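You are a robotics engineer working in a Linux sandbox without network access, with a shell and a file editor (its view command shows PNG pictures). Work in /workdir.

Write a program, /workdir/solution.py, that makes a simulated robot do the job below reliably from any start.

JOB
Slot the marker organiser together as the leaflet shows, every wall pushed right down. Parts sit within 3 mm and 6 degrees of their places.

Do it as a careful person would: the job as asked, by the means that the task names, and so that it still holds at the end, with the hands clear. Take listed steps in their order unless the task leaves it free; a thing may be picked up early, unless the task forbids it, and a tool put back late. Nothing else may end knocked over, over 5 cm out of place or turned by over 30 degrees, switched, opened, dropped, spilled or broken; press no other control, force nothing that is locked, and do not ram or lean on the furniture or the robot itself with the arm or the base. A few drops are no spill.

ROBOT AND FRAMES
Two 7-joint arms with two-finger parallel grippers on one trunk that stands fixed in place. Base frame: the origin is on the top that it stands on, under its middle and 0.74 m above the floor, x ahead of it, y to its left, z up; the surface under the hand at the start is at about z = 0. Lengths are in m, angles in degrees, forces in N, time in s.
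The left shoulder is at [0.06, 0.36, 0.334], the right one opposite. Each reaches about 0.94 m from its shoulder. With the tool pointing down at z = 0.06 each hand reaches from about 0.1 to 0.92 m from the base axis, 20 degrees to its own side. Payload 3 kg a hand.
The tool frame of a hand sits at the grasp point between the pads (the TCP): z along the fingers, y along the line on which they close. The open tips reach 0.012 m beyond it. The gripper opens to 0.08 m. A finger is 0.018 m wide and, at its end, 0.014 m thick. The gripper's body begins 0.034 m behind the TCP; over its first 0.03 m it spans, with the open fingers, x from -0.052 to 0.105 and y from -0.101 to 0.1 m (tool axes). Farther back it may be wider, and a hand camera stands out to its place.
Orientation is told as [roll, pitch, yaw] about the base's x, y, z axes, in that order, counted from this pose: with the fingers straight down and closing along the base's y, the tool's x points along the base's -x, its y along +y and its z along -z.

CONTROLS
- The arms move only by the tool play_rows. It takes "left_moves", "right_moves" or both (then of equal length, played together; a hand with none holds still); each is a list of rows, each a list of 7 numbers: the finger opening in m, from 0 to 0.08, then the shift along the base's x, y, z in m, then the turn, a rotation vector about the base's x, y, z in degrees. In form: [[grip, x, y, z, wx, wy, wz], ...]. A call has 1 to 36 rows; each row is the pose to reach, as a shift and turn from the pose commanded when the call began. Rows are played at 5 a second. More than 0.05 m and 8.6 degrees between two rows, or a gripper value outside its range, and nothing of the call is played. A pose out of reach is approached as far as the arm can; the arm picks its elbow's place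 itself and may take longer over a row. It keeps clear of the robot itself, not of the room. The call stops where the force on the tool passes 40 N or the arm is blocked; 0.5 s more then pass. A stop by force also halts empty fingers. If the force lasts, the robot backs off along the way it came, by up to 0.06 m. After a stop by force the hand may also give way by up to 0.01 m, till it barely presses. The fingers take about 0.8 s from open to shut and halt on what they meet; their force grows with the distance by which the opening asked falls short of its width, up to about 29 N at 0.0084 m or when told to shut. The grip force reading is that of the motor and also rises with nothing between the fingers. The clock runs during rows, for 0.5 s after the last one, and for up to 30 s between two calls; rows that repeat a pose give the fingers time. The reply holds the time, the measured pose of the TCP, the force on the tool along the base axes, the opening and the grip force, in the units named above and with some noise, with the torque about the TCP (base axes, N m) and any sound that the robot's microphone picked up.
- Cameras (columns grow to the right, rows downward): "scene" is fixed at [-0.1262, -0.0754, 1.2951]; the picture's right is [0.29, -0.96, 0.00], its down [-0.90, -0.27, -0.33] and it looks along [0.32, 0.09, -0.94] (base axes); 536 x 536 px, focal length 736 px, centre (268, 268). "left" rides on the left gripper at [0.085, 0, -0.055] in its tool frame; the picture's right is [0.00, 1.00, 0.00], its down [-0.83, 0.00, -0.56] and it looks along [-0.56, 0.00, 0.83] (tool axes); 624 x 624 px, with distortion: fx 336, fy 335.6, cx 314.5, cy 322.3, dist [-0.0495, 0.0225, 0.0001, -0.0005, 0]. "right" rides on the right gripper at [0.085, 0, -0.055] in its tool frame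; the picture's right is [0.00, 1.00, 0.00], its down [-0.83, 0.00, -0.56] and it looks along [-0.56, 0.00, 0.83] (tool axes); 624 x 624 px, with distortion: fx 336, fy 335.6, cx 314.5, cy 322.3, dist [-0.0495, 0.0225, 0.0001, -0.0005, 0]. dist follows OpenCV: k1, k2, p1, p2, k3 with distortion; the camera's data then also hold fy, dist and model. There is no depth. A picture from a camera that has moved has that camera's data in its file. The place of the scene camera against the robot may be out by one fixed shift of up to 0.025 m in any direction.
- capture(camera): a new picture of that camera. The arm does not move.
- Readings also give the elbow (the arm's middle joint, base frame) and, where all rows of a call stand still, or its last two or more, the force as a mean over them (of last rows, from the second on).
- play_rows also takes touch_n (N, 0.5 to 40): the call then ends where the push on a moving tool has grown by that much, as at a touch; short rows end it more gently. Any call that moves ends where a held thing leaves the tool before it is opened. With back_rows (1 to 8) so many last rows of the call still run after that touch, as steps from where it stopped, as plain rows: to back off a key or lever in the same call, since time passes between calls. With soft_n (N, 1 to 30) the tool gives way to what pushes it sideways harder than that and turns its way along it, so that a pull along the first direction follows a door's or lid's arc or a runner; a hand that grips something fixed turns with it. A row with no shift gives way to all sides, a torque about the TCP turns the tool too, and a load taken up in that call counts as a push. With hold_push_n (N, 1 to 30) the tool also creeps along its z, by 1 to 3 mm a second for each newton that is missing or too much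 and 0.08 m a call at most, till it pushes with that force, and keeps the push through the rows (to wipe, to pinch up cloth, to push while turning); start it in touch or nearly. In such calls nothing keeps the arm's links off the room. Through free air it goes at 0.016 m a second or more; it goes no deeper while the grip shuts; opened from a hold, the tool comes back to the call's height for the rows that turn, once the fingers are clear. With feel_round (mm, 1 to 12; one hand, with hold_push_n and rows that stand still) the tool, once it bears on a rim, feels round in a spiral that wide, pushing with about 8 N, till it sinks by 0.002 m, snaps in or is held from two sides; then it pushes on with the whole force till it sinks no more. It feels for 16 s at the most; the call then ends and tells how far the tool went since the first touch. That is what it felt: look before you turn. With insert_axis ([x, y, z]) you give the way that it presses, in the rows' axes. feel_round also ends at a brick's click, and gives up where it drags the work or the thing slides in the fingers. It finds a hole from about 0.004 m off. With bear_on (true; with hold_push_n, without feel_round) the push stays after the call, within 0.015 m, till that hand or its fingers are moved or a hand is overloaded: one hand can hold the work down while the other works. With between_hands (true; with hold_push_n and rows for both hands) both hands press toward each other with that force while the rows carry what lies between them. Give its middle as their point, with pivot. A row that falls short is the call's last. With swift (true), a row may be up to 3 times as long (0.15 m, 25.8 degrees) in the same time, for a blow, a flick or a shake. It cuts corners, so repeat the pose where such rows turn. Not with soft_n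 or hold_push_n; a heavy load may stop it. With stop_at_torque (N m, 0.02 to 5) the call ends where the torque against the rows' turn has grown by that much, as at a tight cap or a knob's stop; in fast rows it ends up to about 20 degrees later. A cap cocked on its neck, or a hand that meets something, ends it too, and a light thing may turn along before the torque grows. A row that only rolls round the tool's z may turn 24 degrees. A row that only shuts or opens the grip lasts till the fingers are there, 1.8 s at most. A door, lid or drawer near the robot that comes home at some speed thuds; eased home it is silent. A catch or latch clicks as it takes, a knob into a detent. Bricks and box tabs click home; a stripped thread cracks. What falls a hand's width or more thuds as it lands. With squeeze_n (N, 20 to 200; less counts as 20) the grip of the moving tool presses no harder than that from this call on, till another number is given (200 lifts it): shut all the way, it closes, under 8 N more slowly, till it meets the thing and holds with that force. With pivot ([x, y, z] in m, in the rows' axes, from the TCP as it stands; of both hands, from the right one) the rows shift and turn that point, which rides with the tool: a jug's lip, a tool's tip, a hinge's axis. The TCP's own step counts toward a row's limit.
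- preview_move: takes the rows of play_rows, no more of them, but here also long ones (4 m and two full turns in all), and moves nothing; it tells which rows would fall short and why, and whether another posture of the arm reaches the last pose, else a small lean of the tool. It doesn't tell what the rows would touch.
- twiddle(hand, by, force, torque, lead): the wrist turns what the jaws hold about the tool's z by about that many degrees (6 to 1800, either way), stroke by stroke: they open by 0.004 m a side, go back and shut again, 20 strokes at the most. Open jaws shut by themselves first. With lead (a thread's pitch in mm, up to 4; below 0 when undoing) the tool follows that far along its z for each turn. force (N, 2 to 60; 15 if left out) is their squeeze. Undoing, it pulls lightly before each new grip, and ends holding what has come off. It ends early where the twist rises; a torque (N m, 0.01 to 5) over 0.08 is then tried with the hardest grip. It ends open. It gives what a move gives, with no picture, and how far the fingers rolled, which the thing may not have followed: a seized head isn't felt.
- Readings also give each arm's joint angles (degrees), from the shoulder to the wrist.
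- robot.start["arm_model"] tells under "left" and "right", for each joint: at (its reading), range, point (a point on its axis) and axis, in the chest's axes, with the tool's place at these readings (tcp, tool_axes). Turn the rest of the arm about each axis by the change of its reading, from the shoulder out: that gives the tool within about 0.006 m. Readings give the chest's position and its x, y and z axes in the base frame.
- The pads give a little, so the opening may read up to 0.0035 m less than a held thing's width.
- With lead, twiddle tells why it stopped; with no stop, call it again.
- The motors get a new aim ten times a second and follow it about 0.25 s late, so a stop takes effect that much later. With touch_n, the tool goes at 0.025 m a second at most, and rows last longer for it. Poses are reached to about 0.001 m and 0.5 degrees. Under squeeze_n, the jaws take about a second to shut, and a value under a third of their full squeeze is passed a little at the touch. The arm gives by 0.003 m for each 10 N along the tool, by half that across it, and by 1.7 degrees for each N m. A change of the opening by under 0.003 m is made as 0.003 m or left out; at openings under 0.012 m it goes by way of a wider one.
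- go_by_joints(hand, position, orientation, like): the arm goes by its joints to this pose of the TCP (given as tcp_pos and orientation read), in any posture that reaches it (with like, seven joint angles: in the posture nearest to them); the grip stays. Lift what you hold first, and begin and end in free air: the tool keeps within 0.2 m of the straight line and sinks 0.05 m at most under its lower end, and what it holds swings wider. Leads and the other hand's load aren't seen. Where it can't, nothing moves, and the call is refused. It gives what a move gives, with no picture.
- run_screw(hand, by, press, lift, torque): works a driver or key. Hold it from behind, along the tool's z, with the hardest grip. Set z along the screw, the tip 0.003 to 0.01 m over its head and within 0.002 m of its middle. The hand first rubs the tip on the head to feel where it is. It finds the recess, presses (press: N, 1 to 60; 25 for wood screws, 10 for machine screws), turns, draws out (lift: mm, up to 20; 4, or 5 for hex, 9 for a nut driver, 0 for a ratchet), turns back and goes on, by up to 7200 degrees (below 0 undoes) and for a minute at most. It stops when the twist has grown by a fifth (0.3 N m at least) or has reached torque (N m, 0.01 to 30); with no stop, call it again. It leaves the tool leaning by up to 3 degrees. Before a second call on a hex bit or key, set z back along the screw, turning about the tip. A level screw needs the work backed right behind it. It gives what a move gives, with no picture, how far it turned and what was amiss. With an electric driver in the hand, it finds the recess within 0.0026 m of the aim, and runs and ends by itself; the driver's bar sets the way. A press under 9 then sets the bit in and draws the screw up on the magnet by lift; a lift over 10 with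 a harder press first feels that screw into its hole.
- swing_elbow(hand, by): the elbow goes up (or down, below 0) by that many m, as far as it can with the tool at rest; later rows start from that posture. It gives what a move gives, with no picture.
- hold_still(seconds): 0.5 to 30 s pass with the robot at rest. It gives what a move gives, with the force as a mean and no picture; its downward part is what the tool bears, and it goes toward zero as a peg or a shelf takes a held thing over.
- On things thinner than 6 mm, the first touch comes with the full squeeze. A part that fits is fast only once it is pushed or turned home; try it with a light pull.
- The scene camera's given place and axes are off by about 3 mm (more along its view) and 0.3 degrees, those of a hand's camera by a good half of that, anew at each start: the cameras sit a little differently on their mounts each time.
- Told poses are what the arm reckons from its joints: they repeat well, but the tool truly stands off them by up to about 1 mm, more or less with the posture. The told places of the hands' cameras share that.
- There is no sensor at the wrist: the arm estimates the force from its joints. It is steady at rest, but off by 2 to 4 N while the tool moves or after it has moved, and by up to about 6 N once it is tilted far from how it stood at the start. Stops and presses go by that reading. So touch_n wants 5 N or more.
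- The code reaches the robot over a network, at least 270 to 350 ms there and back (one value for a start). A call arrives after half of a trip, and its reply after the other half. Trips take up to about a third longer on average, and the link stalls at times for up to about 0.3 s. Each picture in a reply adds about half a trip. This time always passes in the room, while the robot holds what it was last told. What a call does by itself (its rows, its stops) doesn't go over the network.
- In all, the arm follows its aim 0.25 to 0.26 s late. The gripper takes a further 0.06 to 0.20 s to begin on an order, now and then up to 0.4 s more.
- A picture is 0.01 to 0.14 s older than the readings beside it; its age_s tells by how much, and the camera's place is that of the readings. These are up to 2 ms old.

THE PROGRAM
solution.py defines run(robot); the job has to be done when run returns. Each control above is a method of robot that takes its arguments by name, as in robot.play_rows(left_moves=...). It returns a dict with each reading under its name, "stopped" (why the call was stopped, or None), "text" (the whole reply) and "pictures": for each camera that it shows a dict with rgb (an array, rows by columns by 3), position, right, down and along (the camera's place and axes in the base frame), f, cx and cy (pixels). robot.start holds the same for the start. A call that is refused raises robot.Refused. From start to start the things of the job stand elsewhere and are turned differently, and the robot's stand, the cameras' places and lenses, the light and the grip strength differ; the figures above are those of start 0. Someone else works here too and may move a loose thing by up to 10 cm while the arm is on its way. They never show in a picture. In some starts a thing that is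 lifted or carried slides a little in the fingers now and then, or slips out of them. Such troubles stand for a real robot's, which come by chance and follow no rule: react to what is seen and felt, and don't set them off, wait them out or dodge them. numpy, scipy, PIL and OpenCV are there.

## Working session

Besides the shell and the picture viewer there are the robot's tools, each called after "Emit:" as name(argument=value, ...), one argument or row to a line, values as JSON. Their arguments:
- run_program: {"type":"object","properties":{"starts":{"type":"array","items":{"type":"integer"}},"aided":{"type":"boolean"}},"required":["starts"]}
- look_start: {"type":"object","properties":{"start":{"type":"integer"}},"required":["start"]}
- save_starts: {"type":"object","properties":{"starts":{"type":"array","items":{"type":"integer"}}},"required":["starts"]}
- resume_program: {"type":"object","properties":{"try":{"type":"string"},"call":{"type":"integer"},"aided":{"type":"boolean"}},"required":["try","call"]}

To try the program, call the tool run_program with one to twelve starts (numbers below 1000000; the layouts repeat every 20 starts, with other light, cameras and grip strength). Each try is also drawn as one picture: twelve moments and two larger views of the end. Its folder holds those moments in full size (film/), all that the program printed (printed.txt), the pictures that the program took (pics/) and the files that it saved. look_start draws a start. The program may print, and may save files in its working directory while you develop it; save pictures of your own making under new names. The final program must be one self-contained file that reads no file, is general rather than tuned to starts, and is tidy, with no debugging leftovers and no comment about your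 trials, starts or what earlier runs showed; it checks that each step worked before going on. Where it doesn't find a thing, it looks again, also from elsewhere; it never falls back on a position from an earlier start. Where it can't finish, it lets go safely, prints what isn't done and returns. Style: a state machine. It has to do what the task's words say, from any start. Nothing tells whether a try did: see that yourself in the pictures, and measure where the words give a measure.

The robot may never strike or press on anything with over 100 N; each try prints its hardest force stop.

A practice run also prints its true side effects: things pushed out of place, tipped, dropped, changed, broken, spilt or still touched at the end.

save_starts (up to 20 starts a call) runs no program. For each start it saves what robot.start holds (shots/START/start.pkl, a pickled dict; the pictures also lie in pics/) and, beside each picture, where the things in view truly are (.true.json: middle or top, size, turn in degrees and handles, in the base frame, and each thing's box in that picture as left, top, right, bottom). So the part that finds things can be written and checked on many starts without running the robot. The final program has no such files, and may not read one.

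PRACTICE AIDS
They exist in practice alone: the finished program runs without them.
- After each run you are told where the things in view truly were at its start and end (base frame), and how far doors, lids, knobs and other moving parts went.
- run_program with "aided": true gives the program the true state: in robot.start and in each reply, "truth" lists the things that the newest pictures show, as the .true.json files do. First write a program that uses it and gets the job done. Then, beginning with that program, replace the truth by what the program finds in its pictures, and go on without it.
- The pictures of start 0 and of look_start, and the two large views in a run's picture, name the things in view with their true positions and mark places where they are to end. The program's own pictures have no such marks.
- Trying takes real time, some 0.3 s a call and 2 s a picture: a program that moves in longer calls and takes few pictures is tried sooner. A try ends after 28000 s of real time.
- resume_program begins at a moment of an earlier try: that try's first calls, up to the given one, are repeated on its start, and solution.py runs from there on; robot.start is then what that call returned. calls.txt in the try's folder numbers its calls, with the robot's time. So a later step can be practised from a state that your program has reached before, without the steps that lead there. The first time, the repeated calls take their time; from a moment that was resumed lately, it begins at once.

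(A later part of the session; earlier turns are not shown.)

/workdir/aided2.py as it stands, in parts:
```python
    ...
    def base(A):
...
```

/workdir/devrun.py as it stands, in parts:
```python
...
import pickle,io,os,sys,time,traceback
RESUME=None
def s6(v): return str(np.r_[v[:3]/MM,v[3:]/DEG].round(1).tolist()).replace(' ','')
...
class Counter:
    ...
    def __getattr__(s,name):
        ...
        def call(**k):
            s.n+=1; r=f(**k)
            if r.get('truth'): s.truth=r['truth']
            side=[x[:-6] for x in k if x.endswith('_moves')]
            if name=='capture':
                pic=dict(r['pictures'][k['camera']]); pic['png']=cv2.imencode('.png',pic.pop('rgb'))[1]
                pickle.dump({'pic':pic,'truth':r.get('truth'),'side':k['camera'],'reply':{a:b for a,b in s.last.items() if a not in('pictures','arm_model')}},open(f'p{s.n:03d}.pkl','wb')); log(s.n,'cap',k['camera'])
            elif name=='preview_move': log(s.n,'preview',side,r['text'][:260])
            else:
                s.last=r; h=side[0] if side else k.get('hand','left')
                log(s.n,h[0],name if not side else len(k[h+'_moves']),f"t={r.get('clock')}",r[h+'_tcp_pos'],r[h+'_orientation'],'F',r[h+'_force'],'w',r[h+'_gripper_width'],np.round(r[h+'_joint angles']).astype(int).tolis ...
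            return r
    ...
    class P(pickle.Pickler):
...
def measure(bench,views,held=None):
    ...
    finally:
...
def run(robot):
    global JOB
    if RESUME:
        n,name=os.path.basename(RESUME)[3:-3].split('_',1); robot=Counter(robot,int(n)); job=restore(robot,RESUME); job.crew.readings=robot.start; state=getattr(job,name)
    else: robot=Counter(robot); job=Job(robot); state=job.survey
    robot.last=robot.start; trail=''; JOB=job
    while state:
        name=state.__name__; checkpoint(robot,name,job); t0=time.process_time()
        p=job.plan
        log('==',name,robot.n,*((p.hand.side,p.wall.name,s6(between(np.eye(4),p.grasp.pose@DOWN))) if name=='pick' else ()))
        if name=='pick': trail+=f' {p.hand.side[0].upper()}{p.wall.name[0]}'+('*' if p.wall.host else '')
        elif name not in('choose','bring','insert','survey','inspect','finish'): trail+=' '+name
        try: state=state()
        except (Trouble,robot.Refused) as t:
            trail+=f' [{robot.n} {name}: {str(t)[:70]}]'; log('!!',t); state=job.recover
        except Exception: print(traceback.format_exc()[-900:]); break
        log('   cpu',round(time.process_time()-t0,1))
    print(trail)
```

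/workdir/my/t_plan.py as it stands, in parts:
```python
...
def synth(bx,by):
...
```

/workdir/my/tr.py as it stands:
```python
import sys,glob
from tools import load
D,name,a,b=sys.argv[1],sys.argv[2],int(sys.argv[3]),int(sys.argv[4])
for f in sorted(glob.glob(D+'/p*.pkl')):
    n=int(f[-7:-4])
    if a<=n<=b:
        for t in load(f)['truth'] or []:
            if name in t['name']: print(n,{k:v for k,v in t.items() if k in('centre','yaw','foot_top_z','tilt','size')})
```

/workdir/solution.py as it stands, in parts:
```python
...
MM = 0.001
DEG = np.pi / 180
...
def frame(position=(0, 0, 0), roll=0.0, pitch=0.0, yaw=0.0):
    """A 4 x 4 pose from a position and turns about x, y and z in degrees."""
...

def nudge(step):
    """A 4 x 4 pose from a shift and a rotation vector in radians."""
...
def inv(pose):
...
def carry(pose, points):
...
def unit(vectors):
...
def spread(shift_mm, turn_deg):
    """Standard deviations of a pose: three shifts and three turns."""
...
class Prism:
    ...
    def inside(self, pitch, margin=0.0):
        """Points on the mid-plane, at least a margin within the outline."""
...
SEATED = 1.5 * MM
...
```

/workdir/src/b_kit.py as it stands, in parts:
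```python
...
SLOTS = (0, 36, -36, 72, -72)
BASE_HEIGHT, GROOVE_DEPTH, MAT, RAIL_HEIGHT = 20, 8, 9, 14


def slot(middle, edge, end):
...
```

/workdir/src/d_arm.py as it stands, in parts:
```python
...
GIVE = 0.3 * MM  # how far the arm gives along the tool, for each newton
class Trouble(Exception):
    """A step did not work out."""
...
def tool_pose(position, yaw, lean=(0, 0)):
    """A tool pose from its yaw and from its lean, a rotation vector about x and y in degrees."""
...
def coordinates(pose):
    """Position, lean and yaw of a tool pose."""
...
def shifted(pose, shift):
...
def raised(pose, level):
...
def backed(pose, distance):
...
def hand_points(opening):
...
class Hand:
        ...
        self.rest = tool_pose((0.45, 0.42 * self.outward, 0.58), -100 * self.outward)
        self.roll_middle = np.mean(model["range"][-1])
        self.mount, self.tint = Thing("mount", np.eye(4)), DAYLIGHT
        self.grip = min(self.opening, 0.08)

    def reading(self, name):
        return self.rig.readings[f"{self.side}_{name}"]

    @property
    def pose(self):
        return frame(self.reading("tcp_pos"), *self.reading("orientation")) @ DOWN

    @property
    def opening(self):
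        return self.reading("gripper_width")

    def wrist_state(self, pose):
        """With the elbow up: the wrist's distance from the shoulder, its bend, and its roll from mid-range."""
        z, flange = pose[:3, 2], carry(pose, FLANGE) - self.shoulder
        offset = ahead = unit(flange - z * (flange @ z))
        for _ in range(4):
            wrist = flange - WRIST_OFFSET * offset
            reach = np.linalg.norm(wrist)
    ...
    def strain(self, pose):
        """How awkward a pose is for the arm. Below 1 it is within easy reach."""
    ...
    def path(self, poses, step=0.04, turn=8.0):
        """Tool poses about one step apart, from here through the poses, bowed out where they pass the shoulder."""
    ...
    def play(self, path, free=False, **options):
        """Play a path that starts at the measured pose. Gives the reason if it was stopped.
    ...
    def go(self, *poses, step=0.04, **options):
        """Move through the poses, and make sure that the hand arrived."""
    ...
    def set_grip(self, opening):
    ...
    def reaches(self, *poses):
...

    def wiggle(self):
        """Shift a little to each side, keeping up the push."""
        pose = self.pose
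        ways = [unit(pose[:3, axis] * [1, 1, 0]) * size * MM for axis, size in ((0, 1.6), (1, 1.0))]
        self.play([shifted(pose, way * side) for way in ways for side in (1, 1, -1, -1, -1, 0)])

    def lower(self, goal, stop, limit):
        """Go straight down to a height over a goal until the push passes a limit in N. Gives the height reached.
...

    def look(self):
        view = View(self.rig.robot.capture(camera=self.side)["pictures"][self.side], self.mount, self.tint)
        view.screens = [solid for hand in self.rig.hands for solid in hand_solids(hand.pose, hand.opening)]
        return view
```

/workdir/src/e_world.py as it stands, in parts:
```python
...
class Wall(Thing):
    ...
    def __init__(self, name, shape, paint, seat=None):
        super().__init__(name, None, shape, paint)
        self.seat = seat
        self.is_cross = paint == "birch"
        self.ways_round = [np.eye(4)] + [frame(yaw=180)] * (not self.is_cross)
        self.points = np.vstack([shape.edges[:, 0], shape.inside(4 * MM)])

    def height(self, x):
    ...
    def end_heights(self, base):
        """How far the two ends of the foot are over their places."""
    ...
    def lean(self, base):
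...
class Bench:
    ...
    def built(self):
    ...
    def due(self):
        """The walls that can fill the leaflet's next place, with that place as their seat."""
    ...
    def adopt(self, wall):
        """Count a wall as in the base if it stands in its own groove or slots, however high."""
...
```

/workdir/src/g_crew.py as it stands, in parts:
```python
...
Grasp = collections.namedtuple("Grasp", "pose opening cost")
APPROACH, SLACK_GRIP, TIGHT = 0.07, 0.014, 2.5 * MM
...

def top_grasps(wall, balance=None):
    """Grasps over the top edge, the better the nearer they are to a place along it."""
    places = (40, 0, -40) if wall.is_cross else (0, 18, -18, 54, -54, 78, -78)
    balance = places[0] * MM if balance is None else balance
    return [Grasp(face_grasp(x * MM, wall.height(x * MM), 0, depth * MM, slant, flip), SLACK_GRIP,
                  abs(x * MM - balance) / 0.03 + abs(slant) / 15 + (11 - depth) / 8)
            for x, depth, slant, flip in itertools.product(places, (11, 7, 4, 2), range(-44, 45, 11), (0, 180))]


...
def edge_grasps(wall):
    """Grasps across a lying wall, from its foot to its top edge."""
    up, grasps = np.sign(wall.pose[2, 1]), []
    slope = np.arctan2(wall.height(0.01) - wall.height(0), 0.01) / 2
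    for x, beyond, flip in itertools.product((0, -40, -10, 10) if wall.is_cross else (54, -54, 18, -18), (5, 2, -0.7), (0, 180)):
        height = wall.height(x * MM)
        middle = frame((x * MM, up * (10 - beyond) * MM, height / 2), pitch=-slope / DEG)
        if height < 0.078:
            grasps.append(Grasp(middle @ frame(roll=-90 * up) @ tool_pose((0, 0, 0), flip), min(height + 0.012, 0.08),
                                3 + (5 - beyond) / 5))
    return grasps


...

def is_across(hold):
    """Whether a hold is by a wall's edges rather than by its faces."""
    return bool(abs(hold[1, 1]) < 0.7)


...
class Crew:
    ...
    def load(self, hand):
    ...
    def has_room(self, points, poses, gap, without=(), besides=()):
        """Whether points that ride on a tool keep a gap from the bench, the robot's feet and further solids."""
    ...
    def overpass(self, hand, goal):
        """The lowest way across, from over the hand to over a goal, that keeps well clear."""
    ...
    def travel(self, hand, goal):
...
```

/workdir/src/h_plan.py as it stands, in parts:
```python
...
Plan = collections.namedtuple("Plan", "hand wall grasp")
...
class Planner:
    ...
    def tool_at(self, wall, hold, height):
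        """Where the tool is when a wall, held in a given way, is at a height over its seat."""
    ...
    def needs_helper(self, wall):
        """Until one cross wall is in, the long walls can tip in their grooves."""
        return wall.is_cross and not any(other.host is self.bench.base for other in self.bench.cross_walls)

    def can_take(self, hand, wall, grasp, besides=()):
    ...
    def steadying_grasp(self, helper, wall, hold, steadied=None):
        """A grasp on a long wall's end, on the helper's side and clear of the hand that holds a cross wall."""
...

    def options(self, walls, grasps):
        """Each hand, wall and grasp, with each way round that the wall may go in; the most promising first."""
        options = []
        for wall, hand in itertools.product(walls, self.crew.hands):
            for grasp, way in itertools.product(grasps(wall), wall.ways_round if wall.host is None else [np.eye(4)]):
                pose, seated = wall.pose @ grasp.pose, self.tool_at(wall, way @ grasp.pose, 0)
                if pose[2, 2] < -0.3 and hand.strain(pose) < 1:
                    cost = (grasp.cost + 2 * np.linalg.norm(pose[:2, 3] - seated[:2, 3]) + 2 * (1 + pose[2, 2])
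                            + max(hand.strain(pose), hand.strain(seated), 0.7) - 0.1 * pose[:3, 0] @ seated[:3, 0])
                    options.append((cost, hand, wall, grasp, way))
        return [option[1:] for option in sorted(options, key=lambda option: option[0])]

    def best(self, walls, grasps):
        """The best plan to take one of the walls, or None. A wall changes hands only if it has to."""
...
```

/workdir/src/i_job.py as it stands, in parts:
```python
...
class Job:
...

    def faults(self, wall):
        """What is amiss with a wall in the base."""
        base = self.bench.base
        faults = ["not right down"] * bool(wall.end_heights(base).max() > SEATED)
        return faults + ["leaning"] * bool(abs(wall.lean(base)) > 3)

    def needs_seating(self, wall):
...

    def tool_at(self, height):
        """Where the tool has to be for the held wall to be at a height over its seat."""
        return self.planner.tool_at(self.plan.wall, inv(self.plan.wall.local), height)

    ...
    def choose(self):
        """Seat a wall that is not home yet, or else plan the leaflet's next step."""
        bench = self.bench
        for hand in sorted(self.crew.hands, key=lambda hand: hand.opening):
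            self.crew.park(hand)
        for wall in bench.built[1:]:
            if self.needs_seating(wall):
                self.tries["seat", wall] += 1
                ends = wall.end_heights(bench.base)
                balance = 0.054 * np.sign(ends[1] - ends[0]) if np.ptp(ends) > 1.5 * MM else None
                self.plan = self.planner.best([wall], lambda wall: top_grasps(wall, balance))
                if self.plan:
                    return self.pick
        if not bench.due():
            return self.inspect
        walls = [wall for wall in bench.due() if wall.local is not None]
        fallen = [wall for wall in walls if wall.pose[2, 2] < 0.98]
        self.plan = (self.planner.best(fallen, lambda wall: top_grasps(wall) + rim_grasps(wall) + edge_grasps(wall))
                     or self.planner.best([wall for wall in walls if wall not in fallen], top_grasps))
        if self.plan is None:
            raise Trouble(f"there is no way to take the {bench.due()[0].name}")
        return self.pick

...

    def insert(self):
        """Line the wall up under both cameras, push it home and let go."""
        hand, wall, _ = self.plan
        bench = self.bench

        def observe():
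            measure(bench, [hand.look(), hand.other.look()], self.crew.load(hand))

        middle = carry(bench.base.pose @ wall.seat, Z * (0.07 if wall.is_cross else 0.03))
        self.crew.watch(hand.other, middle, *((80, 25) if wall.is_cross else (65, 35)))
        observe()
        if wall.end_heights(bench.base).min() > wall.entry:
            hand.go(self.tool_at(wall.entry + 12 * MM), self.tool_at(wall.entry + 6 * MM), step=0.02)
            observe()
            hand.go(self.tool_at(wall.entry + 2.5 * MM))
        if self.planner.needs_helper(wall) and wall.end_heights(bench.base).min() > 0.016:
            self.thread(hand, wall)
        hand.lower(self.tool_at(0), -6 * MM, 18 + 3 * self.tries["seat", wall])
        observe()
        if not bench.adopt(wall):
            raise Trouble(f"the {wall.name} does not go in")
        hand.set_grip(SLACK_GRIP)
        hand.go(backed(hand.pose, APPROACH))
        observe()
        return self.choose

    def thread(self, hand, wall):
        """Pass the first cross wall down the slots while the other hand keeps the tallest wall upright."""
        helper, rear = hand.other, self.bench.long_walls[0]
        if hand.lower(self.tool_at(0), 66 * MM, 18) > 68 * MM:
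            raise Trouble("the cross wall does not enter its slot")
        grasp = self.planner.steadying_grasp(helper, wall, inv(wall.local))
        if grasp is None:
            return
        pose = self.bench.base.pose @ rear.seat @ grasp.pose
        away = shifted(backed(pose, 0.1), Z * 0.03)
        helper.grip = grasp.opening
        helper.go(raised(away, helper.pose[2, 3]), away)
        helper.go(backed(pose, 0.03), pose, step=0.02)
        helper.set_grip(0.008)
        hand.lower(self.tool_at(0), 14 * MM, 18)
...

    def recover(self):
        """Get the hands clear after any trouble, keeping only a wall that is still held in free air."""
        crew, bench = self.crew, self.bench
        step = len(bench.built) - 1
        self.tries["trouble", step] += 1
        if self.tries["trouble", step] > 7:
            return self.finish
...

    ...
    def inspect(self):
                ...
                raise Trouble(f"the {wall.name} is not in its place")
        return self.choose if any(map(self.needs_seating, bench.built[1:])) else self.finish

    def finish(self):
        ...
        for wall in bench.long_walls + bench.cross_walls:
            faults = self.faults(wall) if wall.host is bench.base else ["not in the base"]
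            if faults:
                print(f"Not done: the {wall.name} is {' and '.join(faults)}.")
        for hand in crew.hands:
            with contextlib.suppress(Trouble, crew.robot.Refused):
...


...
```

```bash
cd /workdir; ls runs | tr '\n' ' '; echo; ls runs/025*/ | head -30; ls -l --time-style=full-iso runs/033_start43/ck_*.ck | grep -v _m.ck | awk '{print substr($7,1,8), $9}' | sed 's#runs/033_start43/##' | sort | tr '\n' ';'; echo; grep cpu runs/033_start43/log.txt | awk '{s+=$2} END {print s}'; grep -c ' cap ' runs/033_start43/log.txt;  grep -c preview runs/033_start43/log.txt; uptime
```

```text
002_start1 003_start6 004_start4 005_start4 006_start4 007_start4 008_start4 009_start13 010_start0 011_start5 012_start0 012_start1 012_start2 012_start3 012_start7 012_start9 013_start1 013_start7 014_start0 014_start1 014_start2 014_start3 014_start4 014_start9 015_start3 016_start3 017_start1 017_start3 018_start3 019_start3 020_start3 021_start3 022_start3 023_start3 024_start3 025_start3 026_start20 026_start21 026_start22 026_start25 026_start27 026_start29 027_start43 028_start43 029_start43 030_start43 031_start43 032_start25 032_start43 033_start43 
calls.txt
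ck_252_cr1.ck
ck_305_cr2.ck
ck_357_cr3.ck
ck_411_cr4.ck
cr1_rack.pkl
cr2_rack.pkl
cr3_rack.pkl
cr4_rack.pkl
e10_obs.pkl
e10_own.pkl
e11_obs.pkl
e11_own.pkl
e12_obs.pkl
e12_own.pkl
e13_obs.pkl
e13_own.pkl
e14_obs.pkl
e14_own.pkl
e15_obs.pkl
e15_own.pkl
e16_obs.pkl
e16_own.pkl
e17_obs.pkl
e17_own.pkl
e18_obs.pkl
e18_own.pkl
e19_obs.pkl
e19_own.pkl
e1_obs.pkl
03:52:34 ck_000_survey.ck;03:54:08 ck_059_choose.ck;03:54:16 ck_060_pick.ck;03:54:24 ck_066_bring.ck;03:54:39 ck_070_insert.ck;03:56:30 ck_096_choose.ck;03:56:39 ck_102_pick.ck;03:56:49 ck_108_bring.ck;03:57:10 ck_112_insert.ck;03:58:36 ck_137_choose.ck;03:58:44 ck_143_pick.ck;03:58:56 ck_151_bring.ck;03:59:13 ck_155_insert.ck;04:00:26 ck_179_choose.ck;04:00:35 ck_185_pick.ck;04:00:44 ck_191_bring.ck;04:01:03 ck_195_insert.ck;04:02:16 ck_218_choose.ck;04:02:24 ck_224_pick.ck;04:02:34 ck_231_insert.ck;04:03:49 ck_251_choose.ck;04:03:59 ck_256_pick.ck;04:04:08 ck_263_bring.ck;04:04:22 ck_267_insert.ck;04:11:23 ck_349_choose.ck;04:11:37 ck_361_pick.ck;04:11:46 ck_367_insert.ck;04:12:48 ck_384_choose.ck;04:12:56 ck_390_pick.ck;04:13:05 ck_396_insert.ck;04:14:10 ck_413_choose.ck;04:14:17 ck_418_pick.ck;04:14:27 ck_425_insert.ck;04:17:21 ck_454_choose.ck;04:17:30 ck_460_pick.ck;04:17:39 ck_466_insert.ck;04:18:54 ck_484_choose.ck;04:20:11 ck_489_look_again.ck;04:20:11 ck_489_recover.ck;04:21:06 ck_517_choose.ck;04:22:17 ck_517_look_again.ck;04:22:17 ck_517_recover.ck;04:23:09 ck_545_choose.ck;04:24:21 ck_545_look_again.ck;04:24:21 ck_545_recover.ck;04:25:13 ck_572_choose.ck;04:26:18 ck_572_look_again.ck;04:26:18 ck_572_recover.ck;04:27:13 ck_600_choose.ck;04:28:18 ck_600_look_again.ck;04:28:18 ck_600_recover.ck;04:29:11 ck_627_choose.ck;04:30:16 ck_627_look_again.ck;04:30:16 ck_627_recover.ck;04:31:10 ck_655_choose.ck;04:32:16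 ck_655_look_again.ck;04:32:16 ck_655_recover.ck;04:33:11 ck_682_choose.ck;04:34:17 ck_682_finish.ck;04:34:17 ck_682_recover.ck;
653.6
148
20
 06:47:24 up 13:49,  0 users,  load average: 0.00, 0.00, 0.00
```

```bash
cd /workdir; wc runs/025_start3/printed.txt; head -c 6000 runs/025_start3/printed.txt; for d in runs/026_* runs/032_*; do echo $d $(stat -c %y $d/$(ls -tr $d | head -1) | cut -c12-19) $(stat -c %y $d/calls.txt | cut -c12-19); done
```

```text
  44  785 5252 runs/025_start3/printed.txt
0.004 [-3.7, 1.5, 55.8, 141.3, -2.6, 37.7, 54.6]
 [-0.4, -0.2, 91.6, 0.1, -0.6, -0.4] lean [-0.0, 2.0, 2.0, 1.4] y [0.1, 0.1, 0.0, -0.9] [ 0  0 -1] [313.8 -52. ]
 [-1.0, -0.3, 79.3, -0.1, 0.3, -0.1] lean [-0.0, 2.0, 2.0, 1.4] y [0.1, 0.1, 0.1, -0.9] [2 0 1] [313.8 -52.1]
 [1.2, 0.1, 65.7, 0.0, -0.1, -0.1] lean [1.3, 1.9, 1.9, 1.3] y [0.0, 0.0, -0.0, -0.7] [1 0 4] [314.2 -52.4]
   lower 61.2:-2(0.2,0.1) 57.4:-1(0.8,0.2) 53.4:-1(0.3,-0.0) 49.2:-2(0.0,-0.0) 45.8:0(0.1,0.1) 40.8:-3(-0.3,-0.1) 36.9:-3(-0.1,0.2) [1.5, 0.4, 1.7] 
36 [-0.7, -0.2, 37.2, 0.0, -0.4, -0.0] lean [-0.1, 0.8, 1.5, 1.1] y [0.1, 0.0, 0.1, -0.9] [2 0 2] [314.2 -52. ]
   lower 33.4:0(-1.0,-0.1) 29.9:2(0.2,0.1) 26.1:2(-0.2,-0.1) 22.1:2(0.1,0.2) 18.0:2(-0.2,-0.0) 14.2:3(0.6,0.2) [0.2, -1.0, 5.6] 
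14 [0.7, 0.2, 14.2, 0.1, -0.9, 0.0] lean [-0.1, 0.8, 0.8, 0.8] y [0.0, -0.0, -0.0, -0.6] [ 0 -1  6] [314.  -51.9]
   lower 10.3:-2(-0.2,-0.1) 6.9:0(-0.3,0.1) 3.0:1(-0.1,-0.4) -0.3:-0(0.1,0.1) -0.3:6(0.1,0.0) -0.4:13(0.1,-0.4) -0.6:19(-0.2,-0.4) -1.0:24(-0.1,-0.6) [-5.0, 4.9, 27.9] 
 [-2.1, -0.0, -2.3, 0.0, -0.8, -0.3] lean [-0.0, 1.0, 0.6, 0.7] y [-0.0, -0.1, 0.0, -0.5] [-5  5 28] [314.2 -52.3]
free [0.8, 0.1, -1.4, 0.1, -0.1, -0.1] lean [-0.2, 1.0, 0.6, 0.7] y [0.0, 0.1, 0.0, -0.9] [ 1 -1  1] [314.3 -52.5]
0.004 [0.7, 17.7, 56.5, 128.5, -22.0, 43.7, 73.1]
 [1.1, -1.0, 91.2, 0.2, -0.5, 0.2] lean [-0.1, 0.9, 0.6, 0.8] y [-0.1, -0.2, 0.0, -0.7] [ 2 -1  0] [314.  -51.7]
 [0.1, 0.2, 77.8, -0.1, 0.0, 0.2] lean [-0.1, 0.9, 0.6, 0.8] y [-0.1, -0.2, 0.1, -0.6] [ 2 -2  0] [314.  -51.8]
 [0.2, -0.3, 68.1, -0.2, -0.3, -0.4] lean [-0.1, 0.9, 0.5, 0.8] y [-0.1, -0.1, 0.1, -0.4] [3 1 8] [314.2 -52.1]
   lower 64.4:0(-0.2,-0.5) 60.1:-1(0.0,-0.0) 56.0:-1(0.5,0.1) 52.5:1(-0.3,0.2) 47.8:-2(-0.3,-0.2) 44.1:-1(0.6,-0.0) 40.1:-1(-0.6,-0.4) 35.0:-4(-0.1,-0.0) [1.7, -2.0, 5.9] 
36 [0.2, -0.3, 34.6, -0.1, 0.1, 0.1] lean [0.0, 0.5, 0.7, 0.6] y [-0.1, -0.2, 0.0, -0.2] [ 2 -2  6] [314.2 -51.8]
   lower 31.7:4(0.4,0.1) 28.3:6(0.1,-0.1) 24.0:5(-0.2,-0.1) 19.6:3(-0.1,0.1) 16.4:6(0.2,0.1) 16.2:13(0.4,-0.2) 11.4:4(0.7,-0.0) [5.3, -2.8, 7.8] 
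14 [0.2, -0.0, 12.0, 0.2, 0.4, 0.1] lean [-0.2, 0.0, 0.1, -0.3] y [-0.2, -0.2, -0.1, -0.8] [ 5 -3  8] [314.  -51.7]
   lower 7.2:-2(0.7,0.0) 4.0:1(0.4,-0.1) -0.2:0(0.3,-0.1) -1.7:2(-0.1,0.1) -1.7:9(-0.1,-0.1) -1.7:15(-0.1,-0.3) -1.7:22(-0.1,-0.4) [0.2, 1.8, 23.5] 
 [0.0, -0.5, -1.9, -0.0, -0.4, -0.2] lean [-0.4, -0.3, -0.4, -0.7] y [-0.3, -0.2, -0.0, -0.6] [ 0  2 24] [313.7 -51.6]
free [0.4, 0.0, -1.5, 0.3, -0.3, 0.1] lean [-0.4, -0.3, -0.4, -0.9] y [-0.1, -0.1, -0.2, -0.6] [3 0 1] [313.6 -52.2]
0.004 [-18.2, -8.1, 68.5, 146.2, 13.0, 37.5, 40.5]
 [-0.9, -0.4, 93.2, -0.2, 0.0, 0.1] lean [-0.4, -0.3, -0.4, -0.8] y [0.3, 0.2, -0.0, -0.1] [ 1 -1 -1] [314.1 -52.6]
 [0.1, -0.2, 78.7, 0.3, 0.0, 0.1] lean [-0.4, -0.3, -0.5, -0.9] y [0.3, 0.2, -0.0, -0.1] [1 0 2] [314.  -52.5]
 [-0.2, -0.5, 66.5, -0.2, -0.1, 0.1] lean [-0.4, -0.3, -0.6, -0.7] y [0.3, 0.1, 0.1, -0.1] [2 0 6] [314.4 -52.5]
   lower 62.9:1(0.6,0.0) 58.4:-0(0.2,0.4) 53.6:-3(0.1,0.5) 50.4:-0(-0.5,0.3) 46.3:-1(-0.3,0.0) 42.0:-2(0.4,0.0) 38.2:-1(-0.2,-0.1) 35.8:-2(0.4,0.2) [1.4, 0.7, 4.2] 
36 [-0.5, 0.1, 36.4, -0.1, 0.5, -0.3] lean [-0.5, 0.1, -0.1, -0.6] y [0.1, 0.1, 0.1, -0.1] [1 1 4] [314.4 -52.3]
   lower 32.2:0(-0.1,-0.1) 28.7:2(-0.0,-0.3) 24.3:1(-0.0,-0.2) 20.6:2(-0.0,-0.0) 17.5:5(0.2,-0.0) 13.4:3(0.6,-0.1) [4.8, -0.1, 6.7] 
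14 [-0.5, -0.1, 13.3, -0.1, 0.1, -0.1] lean [-0.4, -0.4, -0.5, -0.4] y [0.0, 0.1, 0.1, -0.1] [5 0 7] [314.4 -52.4]
   lower 9.8:2(-0.7,-0.2) 5.8:2(-0.8,0.0) 1.0:-1(-0.8,0.1) 0.4:4(-0.4,0.1) 0.3:10(-0.4,0.0) 0.1:16(-0.4,-0.1) 0.1:23(-0.4,-0.2) [-3.6, 4.2, 27.2] 
 [0.6, -0.1, 0.4, 0.0, 0.6, -0.1] lean [-0.2, -0.2, -0.3, 0.1] y [0.0, 0.1, 0.1, -0.2] [-4  4 27] [314.3 -52.3]
free [0.1, -0.1, -0.2, -0.1, -0.0, 0.1] lean [-0.2, -0.2, -0.2, 0.1] y [0.2, 0.2, 0.1, -0.0] [ 2  1 -1] [314.4 -53.2]
0.004 [16.2, 19.4, 43.5, 122.3, -18.9, 44.9, 71.9]
 [0.1, -1.2, 91.0, 0.0, -0.3, -0.5] lean [-0.2, -0.2, -0.2, 0.2] y [-0.1, -0.1, -0.1, -0.3] [ 2 -1  1] [314.1 -52.1]
 [-0.1, 0.8, 78.3, 0.2, 0.3, 0.1] lean [-0.2, -0.2, -0.1, 0.1] y [0.0, -0.2, -0.0, -0.2] [0 1 1] [313.9 -52.1]
 [0.3, -0.4, 67.6, -0.2, -0.2, -0.3] lean [-0.1, -0.2, -0.2, -0.1] y [-0.1, -0.2, -0.1, 0.1] [ 0 -1  8] [314.2 -52.3]
   lower 64.2:2(-0.4,-0.2) 59.7:0(0.3,0.6) 54.8:-3(0.3,-0.2) 51.1:-2(0.3,-0.4) 47.3:-1(0.0,-0.1) 43.3:-1(0.5,-0.1) 39.0:-2(-0.5,0.2) 37.0:1(-0.1,-0.1) [4.1, 0.2, 9.7] 
36 [-0.3, -0.3, 36.8, -0.0, 0.3, -0.2] lean [-0.5, -0.2, -0.2, -0.1] y [-0.1, -0.1, -0.0, 0.0] [ 4  0 10] [314.2 -52. ]
   lower 31.8:-3(-0.2,-0.4) 28.6:0(-0.5,0.1) 23.1:-5(0.1,-0.1) 20.7:0(0.0,-0.4) 16.2:-1(-0.1,0.1) 15.7:4(0.2,-0.1) 11.7:-2(0.3,0.0) [1.5, -1.1, 9.3] 
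14 [-0.3, -0.0, 12.2, 0.1, 0.6, 0.1] lean [-0.5, -0.6, -0.5, -1.1] y [0.0, -0.1, -0.1, -0.2] [ 2 -1  9] [314.  -51.9]
   lower 8.6:3(0.7,0.0) 3.7:0(0.0,-0.1) 0.1:0(-0.1,0.0) -1.4:2(0.1,-0.1) -2.1:6(0.2,-0.2) -2.2:13(0.1,-0.2) -2.3:19(0.0,-0.2) -2.3:26(0.1,-0.4) [-1.1, 2.9, 22.7] 
 [0.1, -0.4, -2.2, -0.2, -0.4, -0.2] lean [-0.5, -0.7, -0.6, -1.1] y [-0.0, -0.2, -0.1, -0.3] [-1  3 23] [313.9 -52.1]
free [0.2, 0.1, -2.1, 0.1, -0.3, -0.1] lean [-0.5, -0.7, -0.5, -1.2] y [0.0, -0.2, -0.2, -0.3] [ 1 -2 -1] [313.9 -52.7]
runs/026_start20 00:00:00 00:00:00
runs/026_start21 00:00:00 00:00:00
runs/026_start22 00:00:00 00:00:00
runs/026_start25 00:00:00 00:00:00
runs/026_start27 00:00:00 00:00:00
runs/026_start29 00:00:00 00:00:00
runs/032_start25 00:00:00 00:00:00
runs/032_start43 00:00:00 00:00:00
```

```bash
cd /workdir; cat > my/t_a.py <<'E'
import sys; sys.path.insert(0,'/workdir')
from dev import *
D='runs/033_start43'
ims=[]
for n in (274,275,344,345):
    d=load(f'{D}/p{n}.pkl'); im=np.rot90(d['pic']['rgb'][:,:,::-1],2); ims.append(im)
cv2.imwrite('my/c.png',np.vstack([np.hstack(ims[:2]),np.hstack(ims[2:])]))
E
python3 my/t_a.py; python3 my/tr.py runs/033_start43 cross 274 350 | cut -c1-200 | head -20
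```

```text
274 {'centre': [0.315, -0.05, 0.163], 'size': [0.15, 0.004, 0.087], 'yaw': 0.0, 'tilt': 0, 'foot_top_z': [0.119, 0.206]}
274 {'centre': [0.315, -0.228, 0.052], 'size': [0.15, 0.004, 0.087], 'yaw': -180.0, 'tilt': 0, 'foot_top_z': [0.009, 0.096]}
274 {'centre': [0.315, -0.268, 0.052], 'size': [0.15, 0.004, 0.087], 'yaw': 0.0, 'tilt': 0, 'foot_top_z': [0.009, 0.096]}
274 {'centre': [0.315, -0.308, 0.052], 'size': [0.15, 0.004, 0.087], 'yaw': 0.0, 'tilt': 0, 'foot_top_z': [0.009, 0.096]}
274 {'centre': [0.315, -0.348, 0.052], 'size': [0.15, 0.004, 0.087], 'yaw': -180.0, 'tilt': 0, 'foot_top_z': [0.009, 0.096]}
275 {'centre': [0.315, -0.05, 0.163], 'size': [0.15, 0.004, 0.087], 'yaw': 0.0, 'tilt': 0, 'foot_top_z': [0.119, 0.206]}
275 {'centre': [0.315, -0.228, 0.052], 'size': [0.15, 0.004, 0.087], 'yaw': -180.0, 'tilt': 0, 'foot_top_z': [0.009, 0.096]}
275 {'centre': [0.315, -0.268, 0.052], 'size': [0.15, 0.004, 0.087], 'yaw': 0.0, 'tilt': 0, 'foot_top_z': [0.009, 0.096]}
275 {'centre': [0.315, -0.308, 0.052], 'size': [0.15, 0.004, 0.087], 'yaw': 0.0, 'tilt': 0, 'foot_top_z': [0.009, 0.096]}
275 {'centre': [0.315, -0.348, 0.052], 'size': [0.15, 0.004, 0.087], 'yaw': -180.0, 'tilt': 0, 'foot_top_z': [0.009, 0.096]}
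344 {'centre': [0.317, -0.05, 0.086], 'size': [0.15, 0.004, 0.087], 'yaw': 0.0, 'tilt': 3, 'foot_top_z': [0.039, 0.133]}
344 {'centre': [0.315, -0.228, 0.052], 'size': [0.15, 0.004, 0.087], 'yaw': -180.0, 'tilt': 0, 'foot_top_z': [0.009, 0.096]}
344 {'centre': [0.315, -0.268, 0.052], 'size': [0.15, 0.004, 0.087], 'yaw': 0.0, 'tilt': 0, 'foot_top_z': [0.009, 0.096]}
344 {'centre': [0.315, -0.308, 0.052], 'size': [0.15, 0.004, 0.087], 'yaw': 0.0, 'tilt': 0, 'foot_top_z': [0.009, 0.096]}
344 {'centre': [0.315, -0.348, 0.052], 'size': [0.15, 0.004, 0.087], 'yaw': -180.0, 'tilt': 0, 'foot_top_z': [0.009, 0.096]}
345 {'centre': [0.317, -0.05, 0.086], 'size': [0.15, 0.004, 0.087], 'yaw': 0.0, 'tilt': 3, 'foot_top_z': [0.039, 0.133]}
345 {'centre': [0.315, -0.228, 0.052], 'size': [0.15, 0.004, 0.087], 'yaw': -180.0, 'tilt': 0, 'foot_top_z': [0.009, 0.096]}
345 {'centre': [0.315, -0.268, 0.052], 'size': [0.15, 0.004, 0.087], 'yaw': 0.0, 'tilt': 0, 'foot_top_z': [0.009, 0.096]}
345 {'centre': [0.315, -0.308, 0.052], 'size': [0.15, 0.004, 0.087], 'yaw': 0.0, 'tilt': 0, 'foot_top_z': [0.009, 0.096]}
345 {'centre': [0.315, -0.348, 0.052], 'size': [0.15, 0.004, 0.087], 'yaw': -180.0, 'tilt': 0, 'foot_top_z': [0.009, 0.096]}
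```

View /workdir/my/c.png

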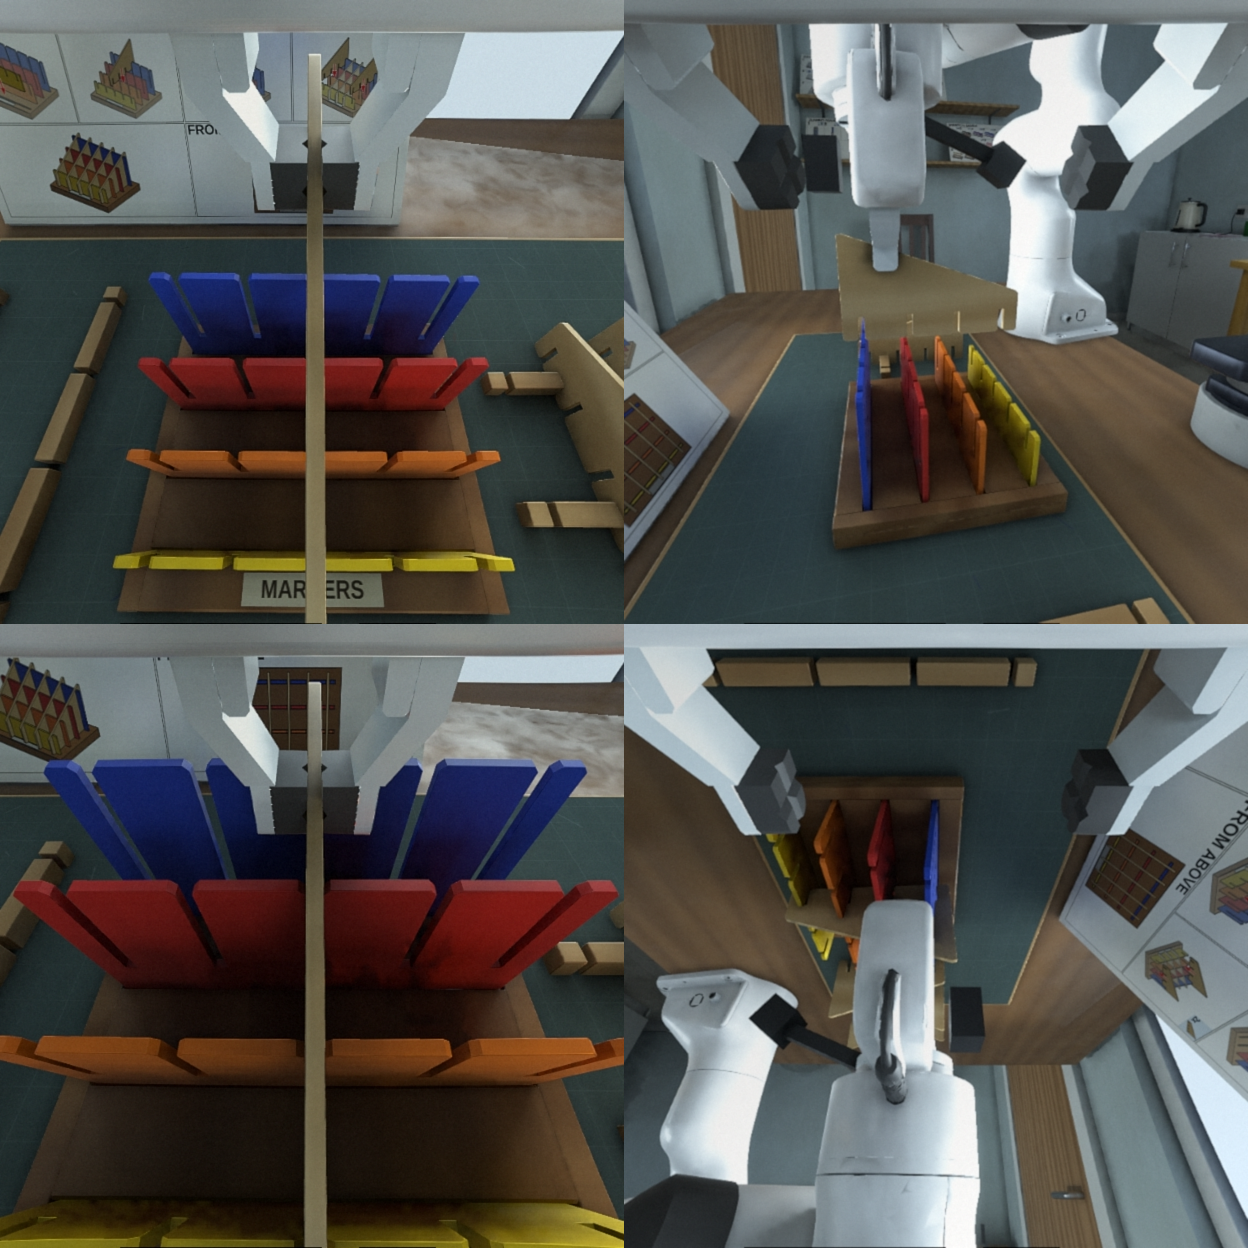

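```bash
cd /workdir; python3 - <<'E'
import re
p='src/d_arm.py'; s=open(p).read()
a=s.index('    def wiggle(self):'); b=s.index('    def look(self):')
s=s[:a]+'''    def lower(self, goal, stop, limit, wiggle=False):
        """Go straight down to a height over a goal, pushing with no more than a limit in N. Gives the height reached.

        The hand wiggles if told to, and wherever it sticks."""
        calm, push, trim, height = self.reading("force")[2], 0, np.zeros(6), self.pose[2, 3] - goal[2, 3]
        most = spread((1, 1, 0), 0.7)
        for _ in range(40):
            if height < stop + 1 * MM:
                break
            pose = self.pose
            error = np.r_[goal[:3, 3] - pose[:3, 3], Rotation.from_matrix((goal @ inv(pose))[:3, :3]).as_rotvec()]
            step = np.clip(trim + 0.6 * error, -most, most) - trim
            trim += step
            pose = frame(pose[:3, 3]) @ nudge(step) @ frame(-pose[:3, 3]) @ pose
            drop = np.clip((limit - push) * GIVE, 0, min(height - stop, 4.5 * MM))
            sways = [np.zeros(3)] * 2
            if wiggle or push > 11:
                sways = [unit(pose[:3, axis] * [1, 1, 0]) * side * 1.2 * MM for axis in (1, 0) for side in (1, 1, -1, -1, 0)]
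            stopped = self.play([shifted(pose, sway - Z * drop * (i + 1) / len(sways)) for i, sway in enumerate(sways)])
            if stopped:
                raise Trouble(stopped)
            before, height, push = height, self.pose[2, 3] - goal[2, 3], self.reading("force")[2] - calm
            if push > limit - 3 and before - height < 0.7 * MM and len(sways) > 2:
                break
        if push > 5:
            self.play([shifted(self.pose, Z * push * GIVE)])
        return height

'''+s[b:]
open(p,'w').write(s)

p='src/g_crew.py'; s=open(p).read()
s=s.replace('''def is_across(hold):''','''def press_grasps(wall):
    """Poses with the tips of the open fingers on the top edge, one to either side of its middle."""
    edge = frame(Z * wall.height(0), pitch=-wall.slope / DEG)
    return [Grasp(edge @ tool_pose(Z * 12 * MM, yaw), 0.07 if wall.is_cross else 0.08, 0) for yaw in (90, -90)]


def is_across(hold):''')
s=s.replace('''    slope = np.arctan2(wall.height(0.01) - wall.height(0), 0.01) / 2
''','').replace('pitch=-slope / DEG)\n        if height','pitch=-wall.slope / 2 / DEG)\n        if height')
s=s.replace('''def top_grasps(wall, balance=None):
    """Grasps over the top edge, the better the nearer they are to a place along it."""
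    places = (40, 0, -40) if wall.is_cross else (0, 18, -18, 54, -54, 78, -78)
    balance = places[0] * MM if balance is None else balance
''','''def top_grasps(wall):
    """Grasps over the top edge, best over the middle of a long wall and near the tall end of a cross wall."""
    places = (40, 0, -40) if wall.is_cross else (0, 18, -18, 54, -54, 78, -78)
''').replace('abs(x * MM - balance) / 0.03','abs(x - places[0]) / 30')
open(p,'w').write(s)

p='src/e_world.py'; s=open(p).read()
s=s.replace('''        self.points = np.vstack([shape.edges[:, 0], shape.inside(4 * MM)])
''','''        self.points = np.vstack([shape.edges[:, 0], shape.inside(4 * MM)])
''').replace('''    @property
    def entry(self):''','''    @property
    def slope(self):
        return np.arctan2(self.height(0.01) - self.height(0), 0.01)

    @property
    def entry(self):''')
s=s.replace('''    @property
    def things(self):''','''    @property
    def braced(self):
        """Until one cross wall is in, the long walls can tip in their grooves."""
        return any(wall.host is self.base for wall in self.cross_walls)

    @property
    def things(self):''')
open(p,'w').write(s)

p='src/h_plan.py'; s=open(p).read()
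s=s.replace('''        """Until one cross wall is in, the long walls can tip in their grooves."""
        return wall.is_cross and not any(other.host is self.bench.base for other in self.bench.cross_walls)
''','''        return wall.is_cross and not self.bench.braced
''')
s=s.replace('''    def options(self, walls, grasps):''','''    def pressing(self, wall):
        """The easiest plan to press a wall down, or None."""
        options = [(hand, grasp, self.tool_at(wall, grasp.pose, 0))
                   for hand in self.crew.hands for grasp in press_grasps(wall)]
        for hand, grasp, pose in sorted(options, key=lambda option: option[0].strain(option[2])):
            over = shifted(pose, Z * APPROACH)
            if (self.crew.has_room(hand_points(grasp.opening), [shifted(pose, Z * 6 * MM), over], TIGHT, [wall])
                    and hand.reaches(*self.crew.overpass(hand, over), over, pose)):
                return Plan(hand, wall, grasp)
        return None

    def options(self, walls, grasps):''')
open(p,'w').write(s)

p='src/i_job.py'; s=open(p).read()
a=s.index('    def faults(self, wall):'); b=s.index('    def tool_at(self, height):')
s=s[:a]+'''    def is_high(self, wall):
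        return wall.end_heights(self.bench.base).max() > SEATED

    def is_leaning(self, wall):
        return abs(wall.lean(self.bench.base)) > 3

    def mending(self):
        """The state that rights a leaning wall or presses down a high one, with its plan made; or None."""
        for wall in self.bench.built[1:]:
            if self.is_leaning(wall) and not self.bench.braced and self.tries["right", wall] < 3:
                self.tries["right", wall] += 1
                if plan := self.planner.best([wall], top_grasps):
                    self.plan = plan
                    return self.pick
            if self.is_high(wall) and self.tries["press", wall] < 4:
                self.tries["press", wall] += 1
                if plan := self.planner.pressing(wall):
                    self.plan = plan
                    return self.press
        return None

    def watch(self):
        """Have the other hand's camera look along the wall's place."""
        hand, wall, _ = self.plan
        middle = carry(self.bench.base.pose @ wall.seat, Z * (0.07 if wall.is_cross else 0.03))
        self.crew.watch(hand.other, middle, *((80, 25) if wall.is_cross else (65, 35)))

    def observe(self):
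        hand = self.plan.hand
        measure(self.bench, [hand.look(), hand.other.look()], self.crew.load(hand))

'''+s[b:]
a=s.index('        for wall in bench.built[1:]:\n            if self.needs_seating(wall):'); b=s.index('        if not bench.due():\n            return self.inspect')
s=s[:a]+'''        if state := self.mending():
            return state
'''+s[b:]
a=s.index('    def insert(self):'); b=s.index('    def recover(self):')
s=s[:a]+'''    def insert(self):
        """Line the wall up under both cameras, push it home and let go."""
        hand, wall, _ = self.plan
        bench = self.bench
        self.watch()
        self.observe()
        if wall.end_heights(bench.base).min() > wall.entry:
            hand.go(self.tool_at(wall.entry + 12 * MM), self.tool_at(wall.entry + 6 * MM), step=0.02)
            self.observe()
            hand.go(self.tool_at(wall.entry + 2.5 * MM))
        if self.planner.needs_helper(wall):
            self.thread(hand, wall)
        elif wall.is_cross:
            hand.lower(self.tool_at(0), LAP, 18)
        hand.lower(self.tool_at(0), -4 * MM, 18, wiggle=True)
        self.observe()
        if not bench.adopt(wall):
            raise Trouble(f"the {wall.name} does not go in")
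        hand.set_grip(SLACK_GRIP)
        hand.go(backed(hand.pose, APPROACH))
        self.observe()
        return self.choose

    def thread(self, hand, wall):
        """Pass the first cross wall down the slots while the other hand keeps the tallest wall upright."""
        helper, rear = hand.other, self.bench.long_walls[0]
        if hand.lower(self.tool_at(0), 66 * MM, 18) > 68 * MM:
            raise Trouble("the cross wall does not enter its slot")
        grasp = self.planner.steadying_grasp(helper, wall, inv(wall.local))
        if grasp is None:
            return
        pose = self.bench.base.pose @ rear.seat @ grasp.pose
        away = shifted(backed(pose, 0.1), Z * 0.03)
        helper.grip = grasp.opening
        helper.go(raised(away, helper.pose[2, 3]), away)
        helper.go(backed(pose, 0.03), pose, step=0.02)
        helper.set_grip(0.008)
        hand.lower(self.tool_at(0), LAP, 18)
        hand.lower(self.tool_at(0), LAP / 2, 18, wiggle=True)
        helper.set_grip(grasp.opening)
        helper.go(backed(pose, 0.03), away, step=0.02)
        helper.grip = 0.08
        helper.go(shifted(away, Z * 0.05))

    def press(self):
        """Push a wall right down with two fingertips on its top edge."""
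        hand, wall, grasp = self.plan
        self.focus, hand.grip = self.bench.base.pose[:3, 3], grasp.opening
        self.crew.travel(hand, self.planner.tool_at(wall, grasp.pose, wall.end_heights(self.bench.base).max() + 0.05))
        self.watch()
        self.observe()
        goal, height = self.planner.tool_at(wall, grasp.pose, 0), wall.end_heights(self.bench.base).max()
        hand.go(shifted(goal, Z * (height + 3 * MM)), step=0.02, touch_n=12)
        hand.lower(goal, -6 * MM, 22 + 2 * self.tries["press", wall], wiggle=True)
        hand.go(shifted(hand.pose, Z * 0.05))
        self.observe()
        return self.choose

'''+s[b:]
s=s.replace('''        return self.choose if any(map(self.needs_seating, bench.built[1:])) else self.finish
''','''        return self.mending() or self.finish
''')
s=s.replace('''            faults = self.faults(wall) if wall.host is bench.base else ["not in the base"]
            if faults:
                print(f"Not done: the {wall.name} is {' and '.join(faults)}.")
''','''            if wall.host is not bench.base:
                print(f"Not done: the {wall.name} is not in the base.")
            elif self.is_high(wall) or self.is_leaning(wall):
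                print(f"Not done: the {wall.name} is not right down and upright.")
''')
open(p,'w').write(s)
p='src/b_kit.py'; s=open(p).read()
s=s.replace('''BASE_HEIGHT, GROOVE_DEPTH, MAT, RAIL_HEIGHT = 20, 8, 9, 14
''','''BASE_HEIGHT, GROOVE_DEPTH, MAT, RAIL_HEIGHT = 20, 8, 9, 14
LAP = 21 * MM  # how far a cross wall's foot reaches down over the long walls
''')
open(p,'w').write(s)
p='devrun.py'; s=open(p).read()
s=s.replace("elif name not in(","elif name=='press': trail+=f' press-{p.hand.side[0].upper()}{p.wall.name[0]}'\n        elif name not in(")
s=s.replace("'F',r[h+'_force'],","'F',r[h+'_force'],'M',r[h+'_moment'],")
s=s.replace("        p=job.plan\n","        p=job.plan\n        if STOP and STOP(name,robot.n,trail): break\n").replace("RESUME=None","RESUME=STOP=None")
open(p,'w').write(s)
E
cat > mk.sh <<'E'
#!/bin/sh
# mk.sh [checkpoint] [stop condition in name,n,trail]
cd /workdir; cat src/*.py devrun.py > solution.py
[ -n "$1" ] && echo "RESUME='/workdir/$1'" >> solution.py
[ -n "$2" ] && echo "STOP=lambda name,n,trail: $2" >> solution.py
python3 -m pyflakes solution.py 2>/dev/null | head; python3 -c "import ast;ast.parse(open('solution.py').read())"
E
cat > my/t_p2.py <<'E'
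import sys; sys.path.insert(0,'/workdir'); sys.path.insert(0,'/workdir/my')
from t_plan import *
for bx,by in ((.265,.05),(.265,-.05),(.315,0),(.315,-.05),(.315,.15)):
    job=synth(bx,by); B=job.bench; P=job.planner; out=[]
    while B.due():
        w=B.due()[0]; w.host,w.local=B.base,w.seat; p=P.pressing(w)
        out.append('NONE' if p is None else f"{p.hand.side[0]}{coordinates(P.tool_at(w,p.grasp.pose,0))[5]:.0f}/{p.hand.strain(P.tool_at(w,p.grasp.pose,0)):.2f}")
    print(bx,by,*out)
E
python3 my/t_p2.py; ./mk.sh runs/033_start43/ck_349_choose.ck "name=='pick' or n>440"
```

```text
0.265 0.05 r180/0.51 r180/0.49 r180/0.46 r180/0.50 r90/0.46 r90/0.37 r90/0.60 r90/0.37 l-90/0.57
0.265 -0.05 l180/0.51 l180/0.49 l180/0.46 l180/0.50 l-90/0.46 l-90/0.60 l-90/0.37 r90/0.57 l-90/0.37
0.315 0 r180/0.57 r180/0.54 l180/0.52 l180/0.61 l-90/0.57 r90/0.44 l-90/0.44 r90/0.33 l-90/0.33
0.315 -0.05 l180/0.54 l180/0.52 l180/0.49 l180/0.46 l-90/0.38 l-90/0.52 l-90/0.33 r90/0.49 l-90/0.33
0.315 0.15 r180/0.50 r180/0.48 r180/0.46 r180/0.43 r90/0.33 r90/0.32 r90/0.33 r90/0.32 r90/0.33
```

Emit:
resume_program(
  try="033_start43",
  call=349,
  aided=true,
)

```text
start 43: the program ran to its end; ended at 678 s after 38 calls; force stops 0; side effects: none; picture: runs/034_start43/film.png
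truly, at the start (base frame, m): yellow long wall middle [0.361, 0.172, 0.034], turned -90.0 degrees; orange long wall middle [0.237, 0.172, 0.041], turned -90.0 degrees; red long wall middle [0.423, 0.172, 0.048], turned -90.0 degrees; blue long wall middle [0.299, 0.172, 0.055], turned -90.0 degrees; sloping cross wall middle [0.315, -0.188, 0.052], turned 0.0 degrees; sloping cross wall middle [0.315, -0.228, 0.052], turned -180.0 degrees; sloping cross wall middle [0.315, -0.268, 0.052], turned 0.0 degrees; sloping cross wall middle [0.315, -0.308, 0.052], turned 0.0 degrees; sloping cross wall middle [0.315, -0.348, 0.052], turned -180.0 degrees; organiser leaflet middle [0.629, 0.07, 0.133], turned -91.0 degrees; organiser work board middle [0.355, -0.05, 0.012], turned -90.0 degrees; grooved organiser base middle [0.315, -0.05, 0.019], turned -90.0 degrees
truly, at the end (base frame, m): yellow long wall middle [0.256, -0.05, 0.046], turned -90.0 degrees; orange long wall middle [0.296, -0.05, 0.053], turned -90.0 degrees; red long wall middle [0.336, -0.05, 0.06], turned -90.0 degrees; blue long wall middle [0.375, -0.05, 0.066], turned -90.0 degrees; sloping cross wall middle [0.316, -0.05, 0.072], turned 0.0 degrees; sloping cross wall middle [0.315, -0.228, 0.052], turned -180.0 degrees; sloping cross wall middle [0.315, -0.268, 0.052], turned 0.0 degrees; sloping cross wall middle [0.315, -0.308, 0.052], turned 0.0 degrees; sloping cross wall middle [0.315, -0.348, 0.052], turned -180.0 degrees
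 press-Lc
```

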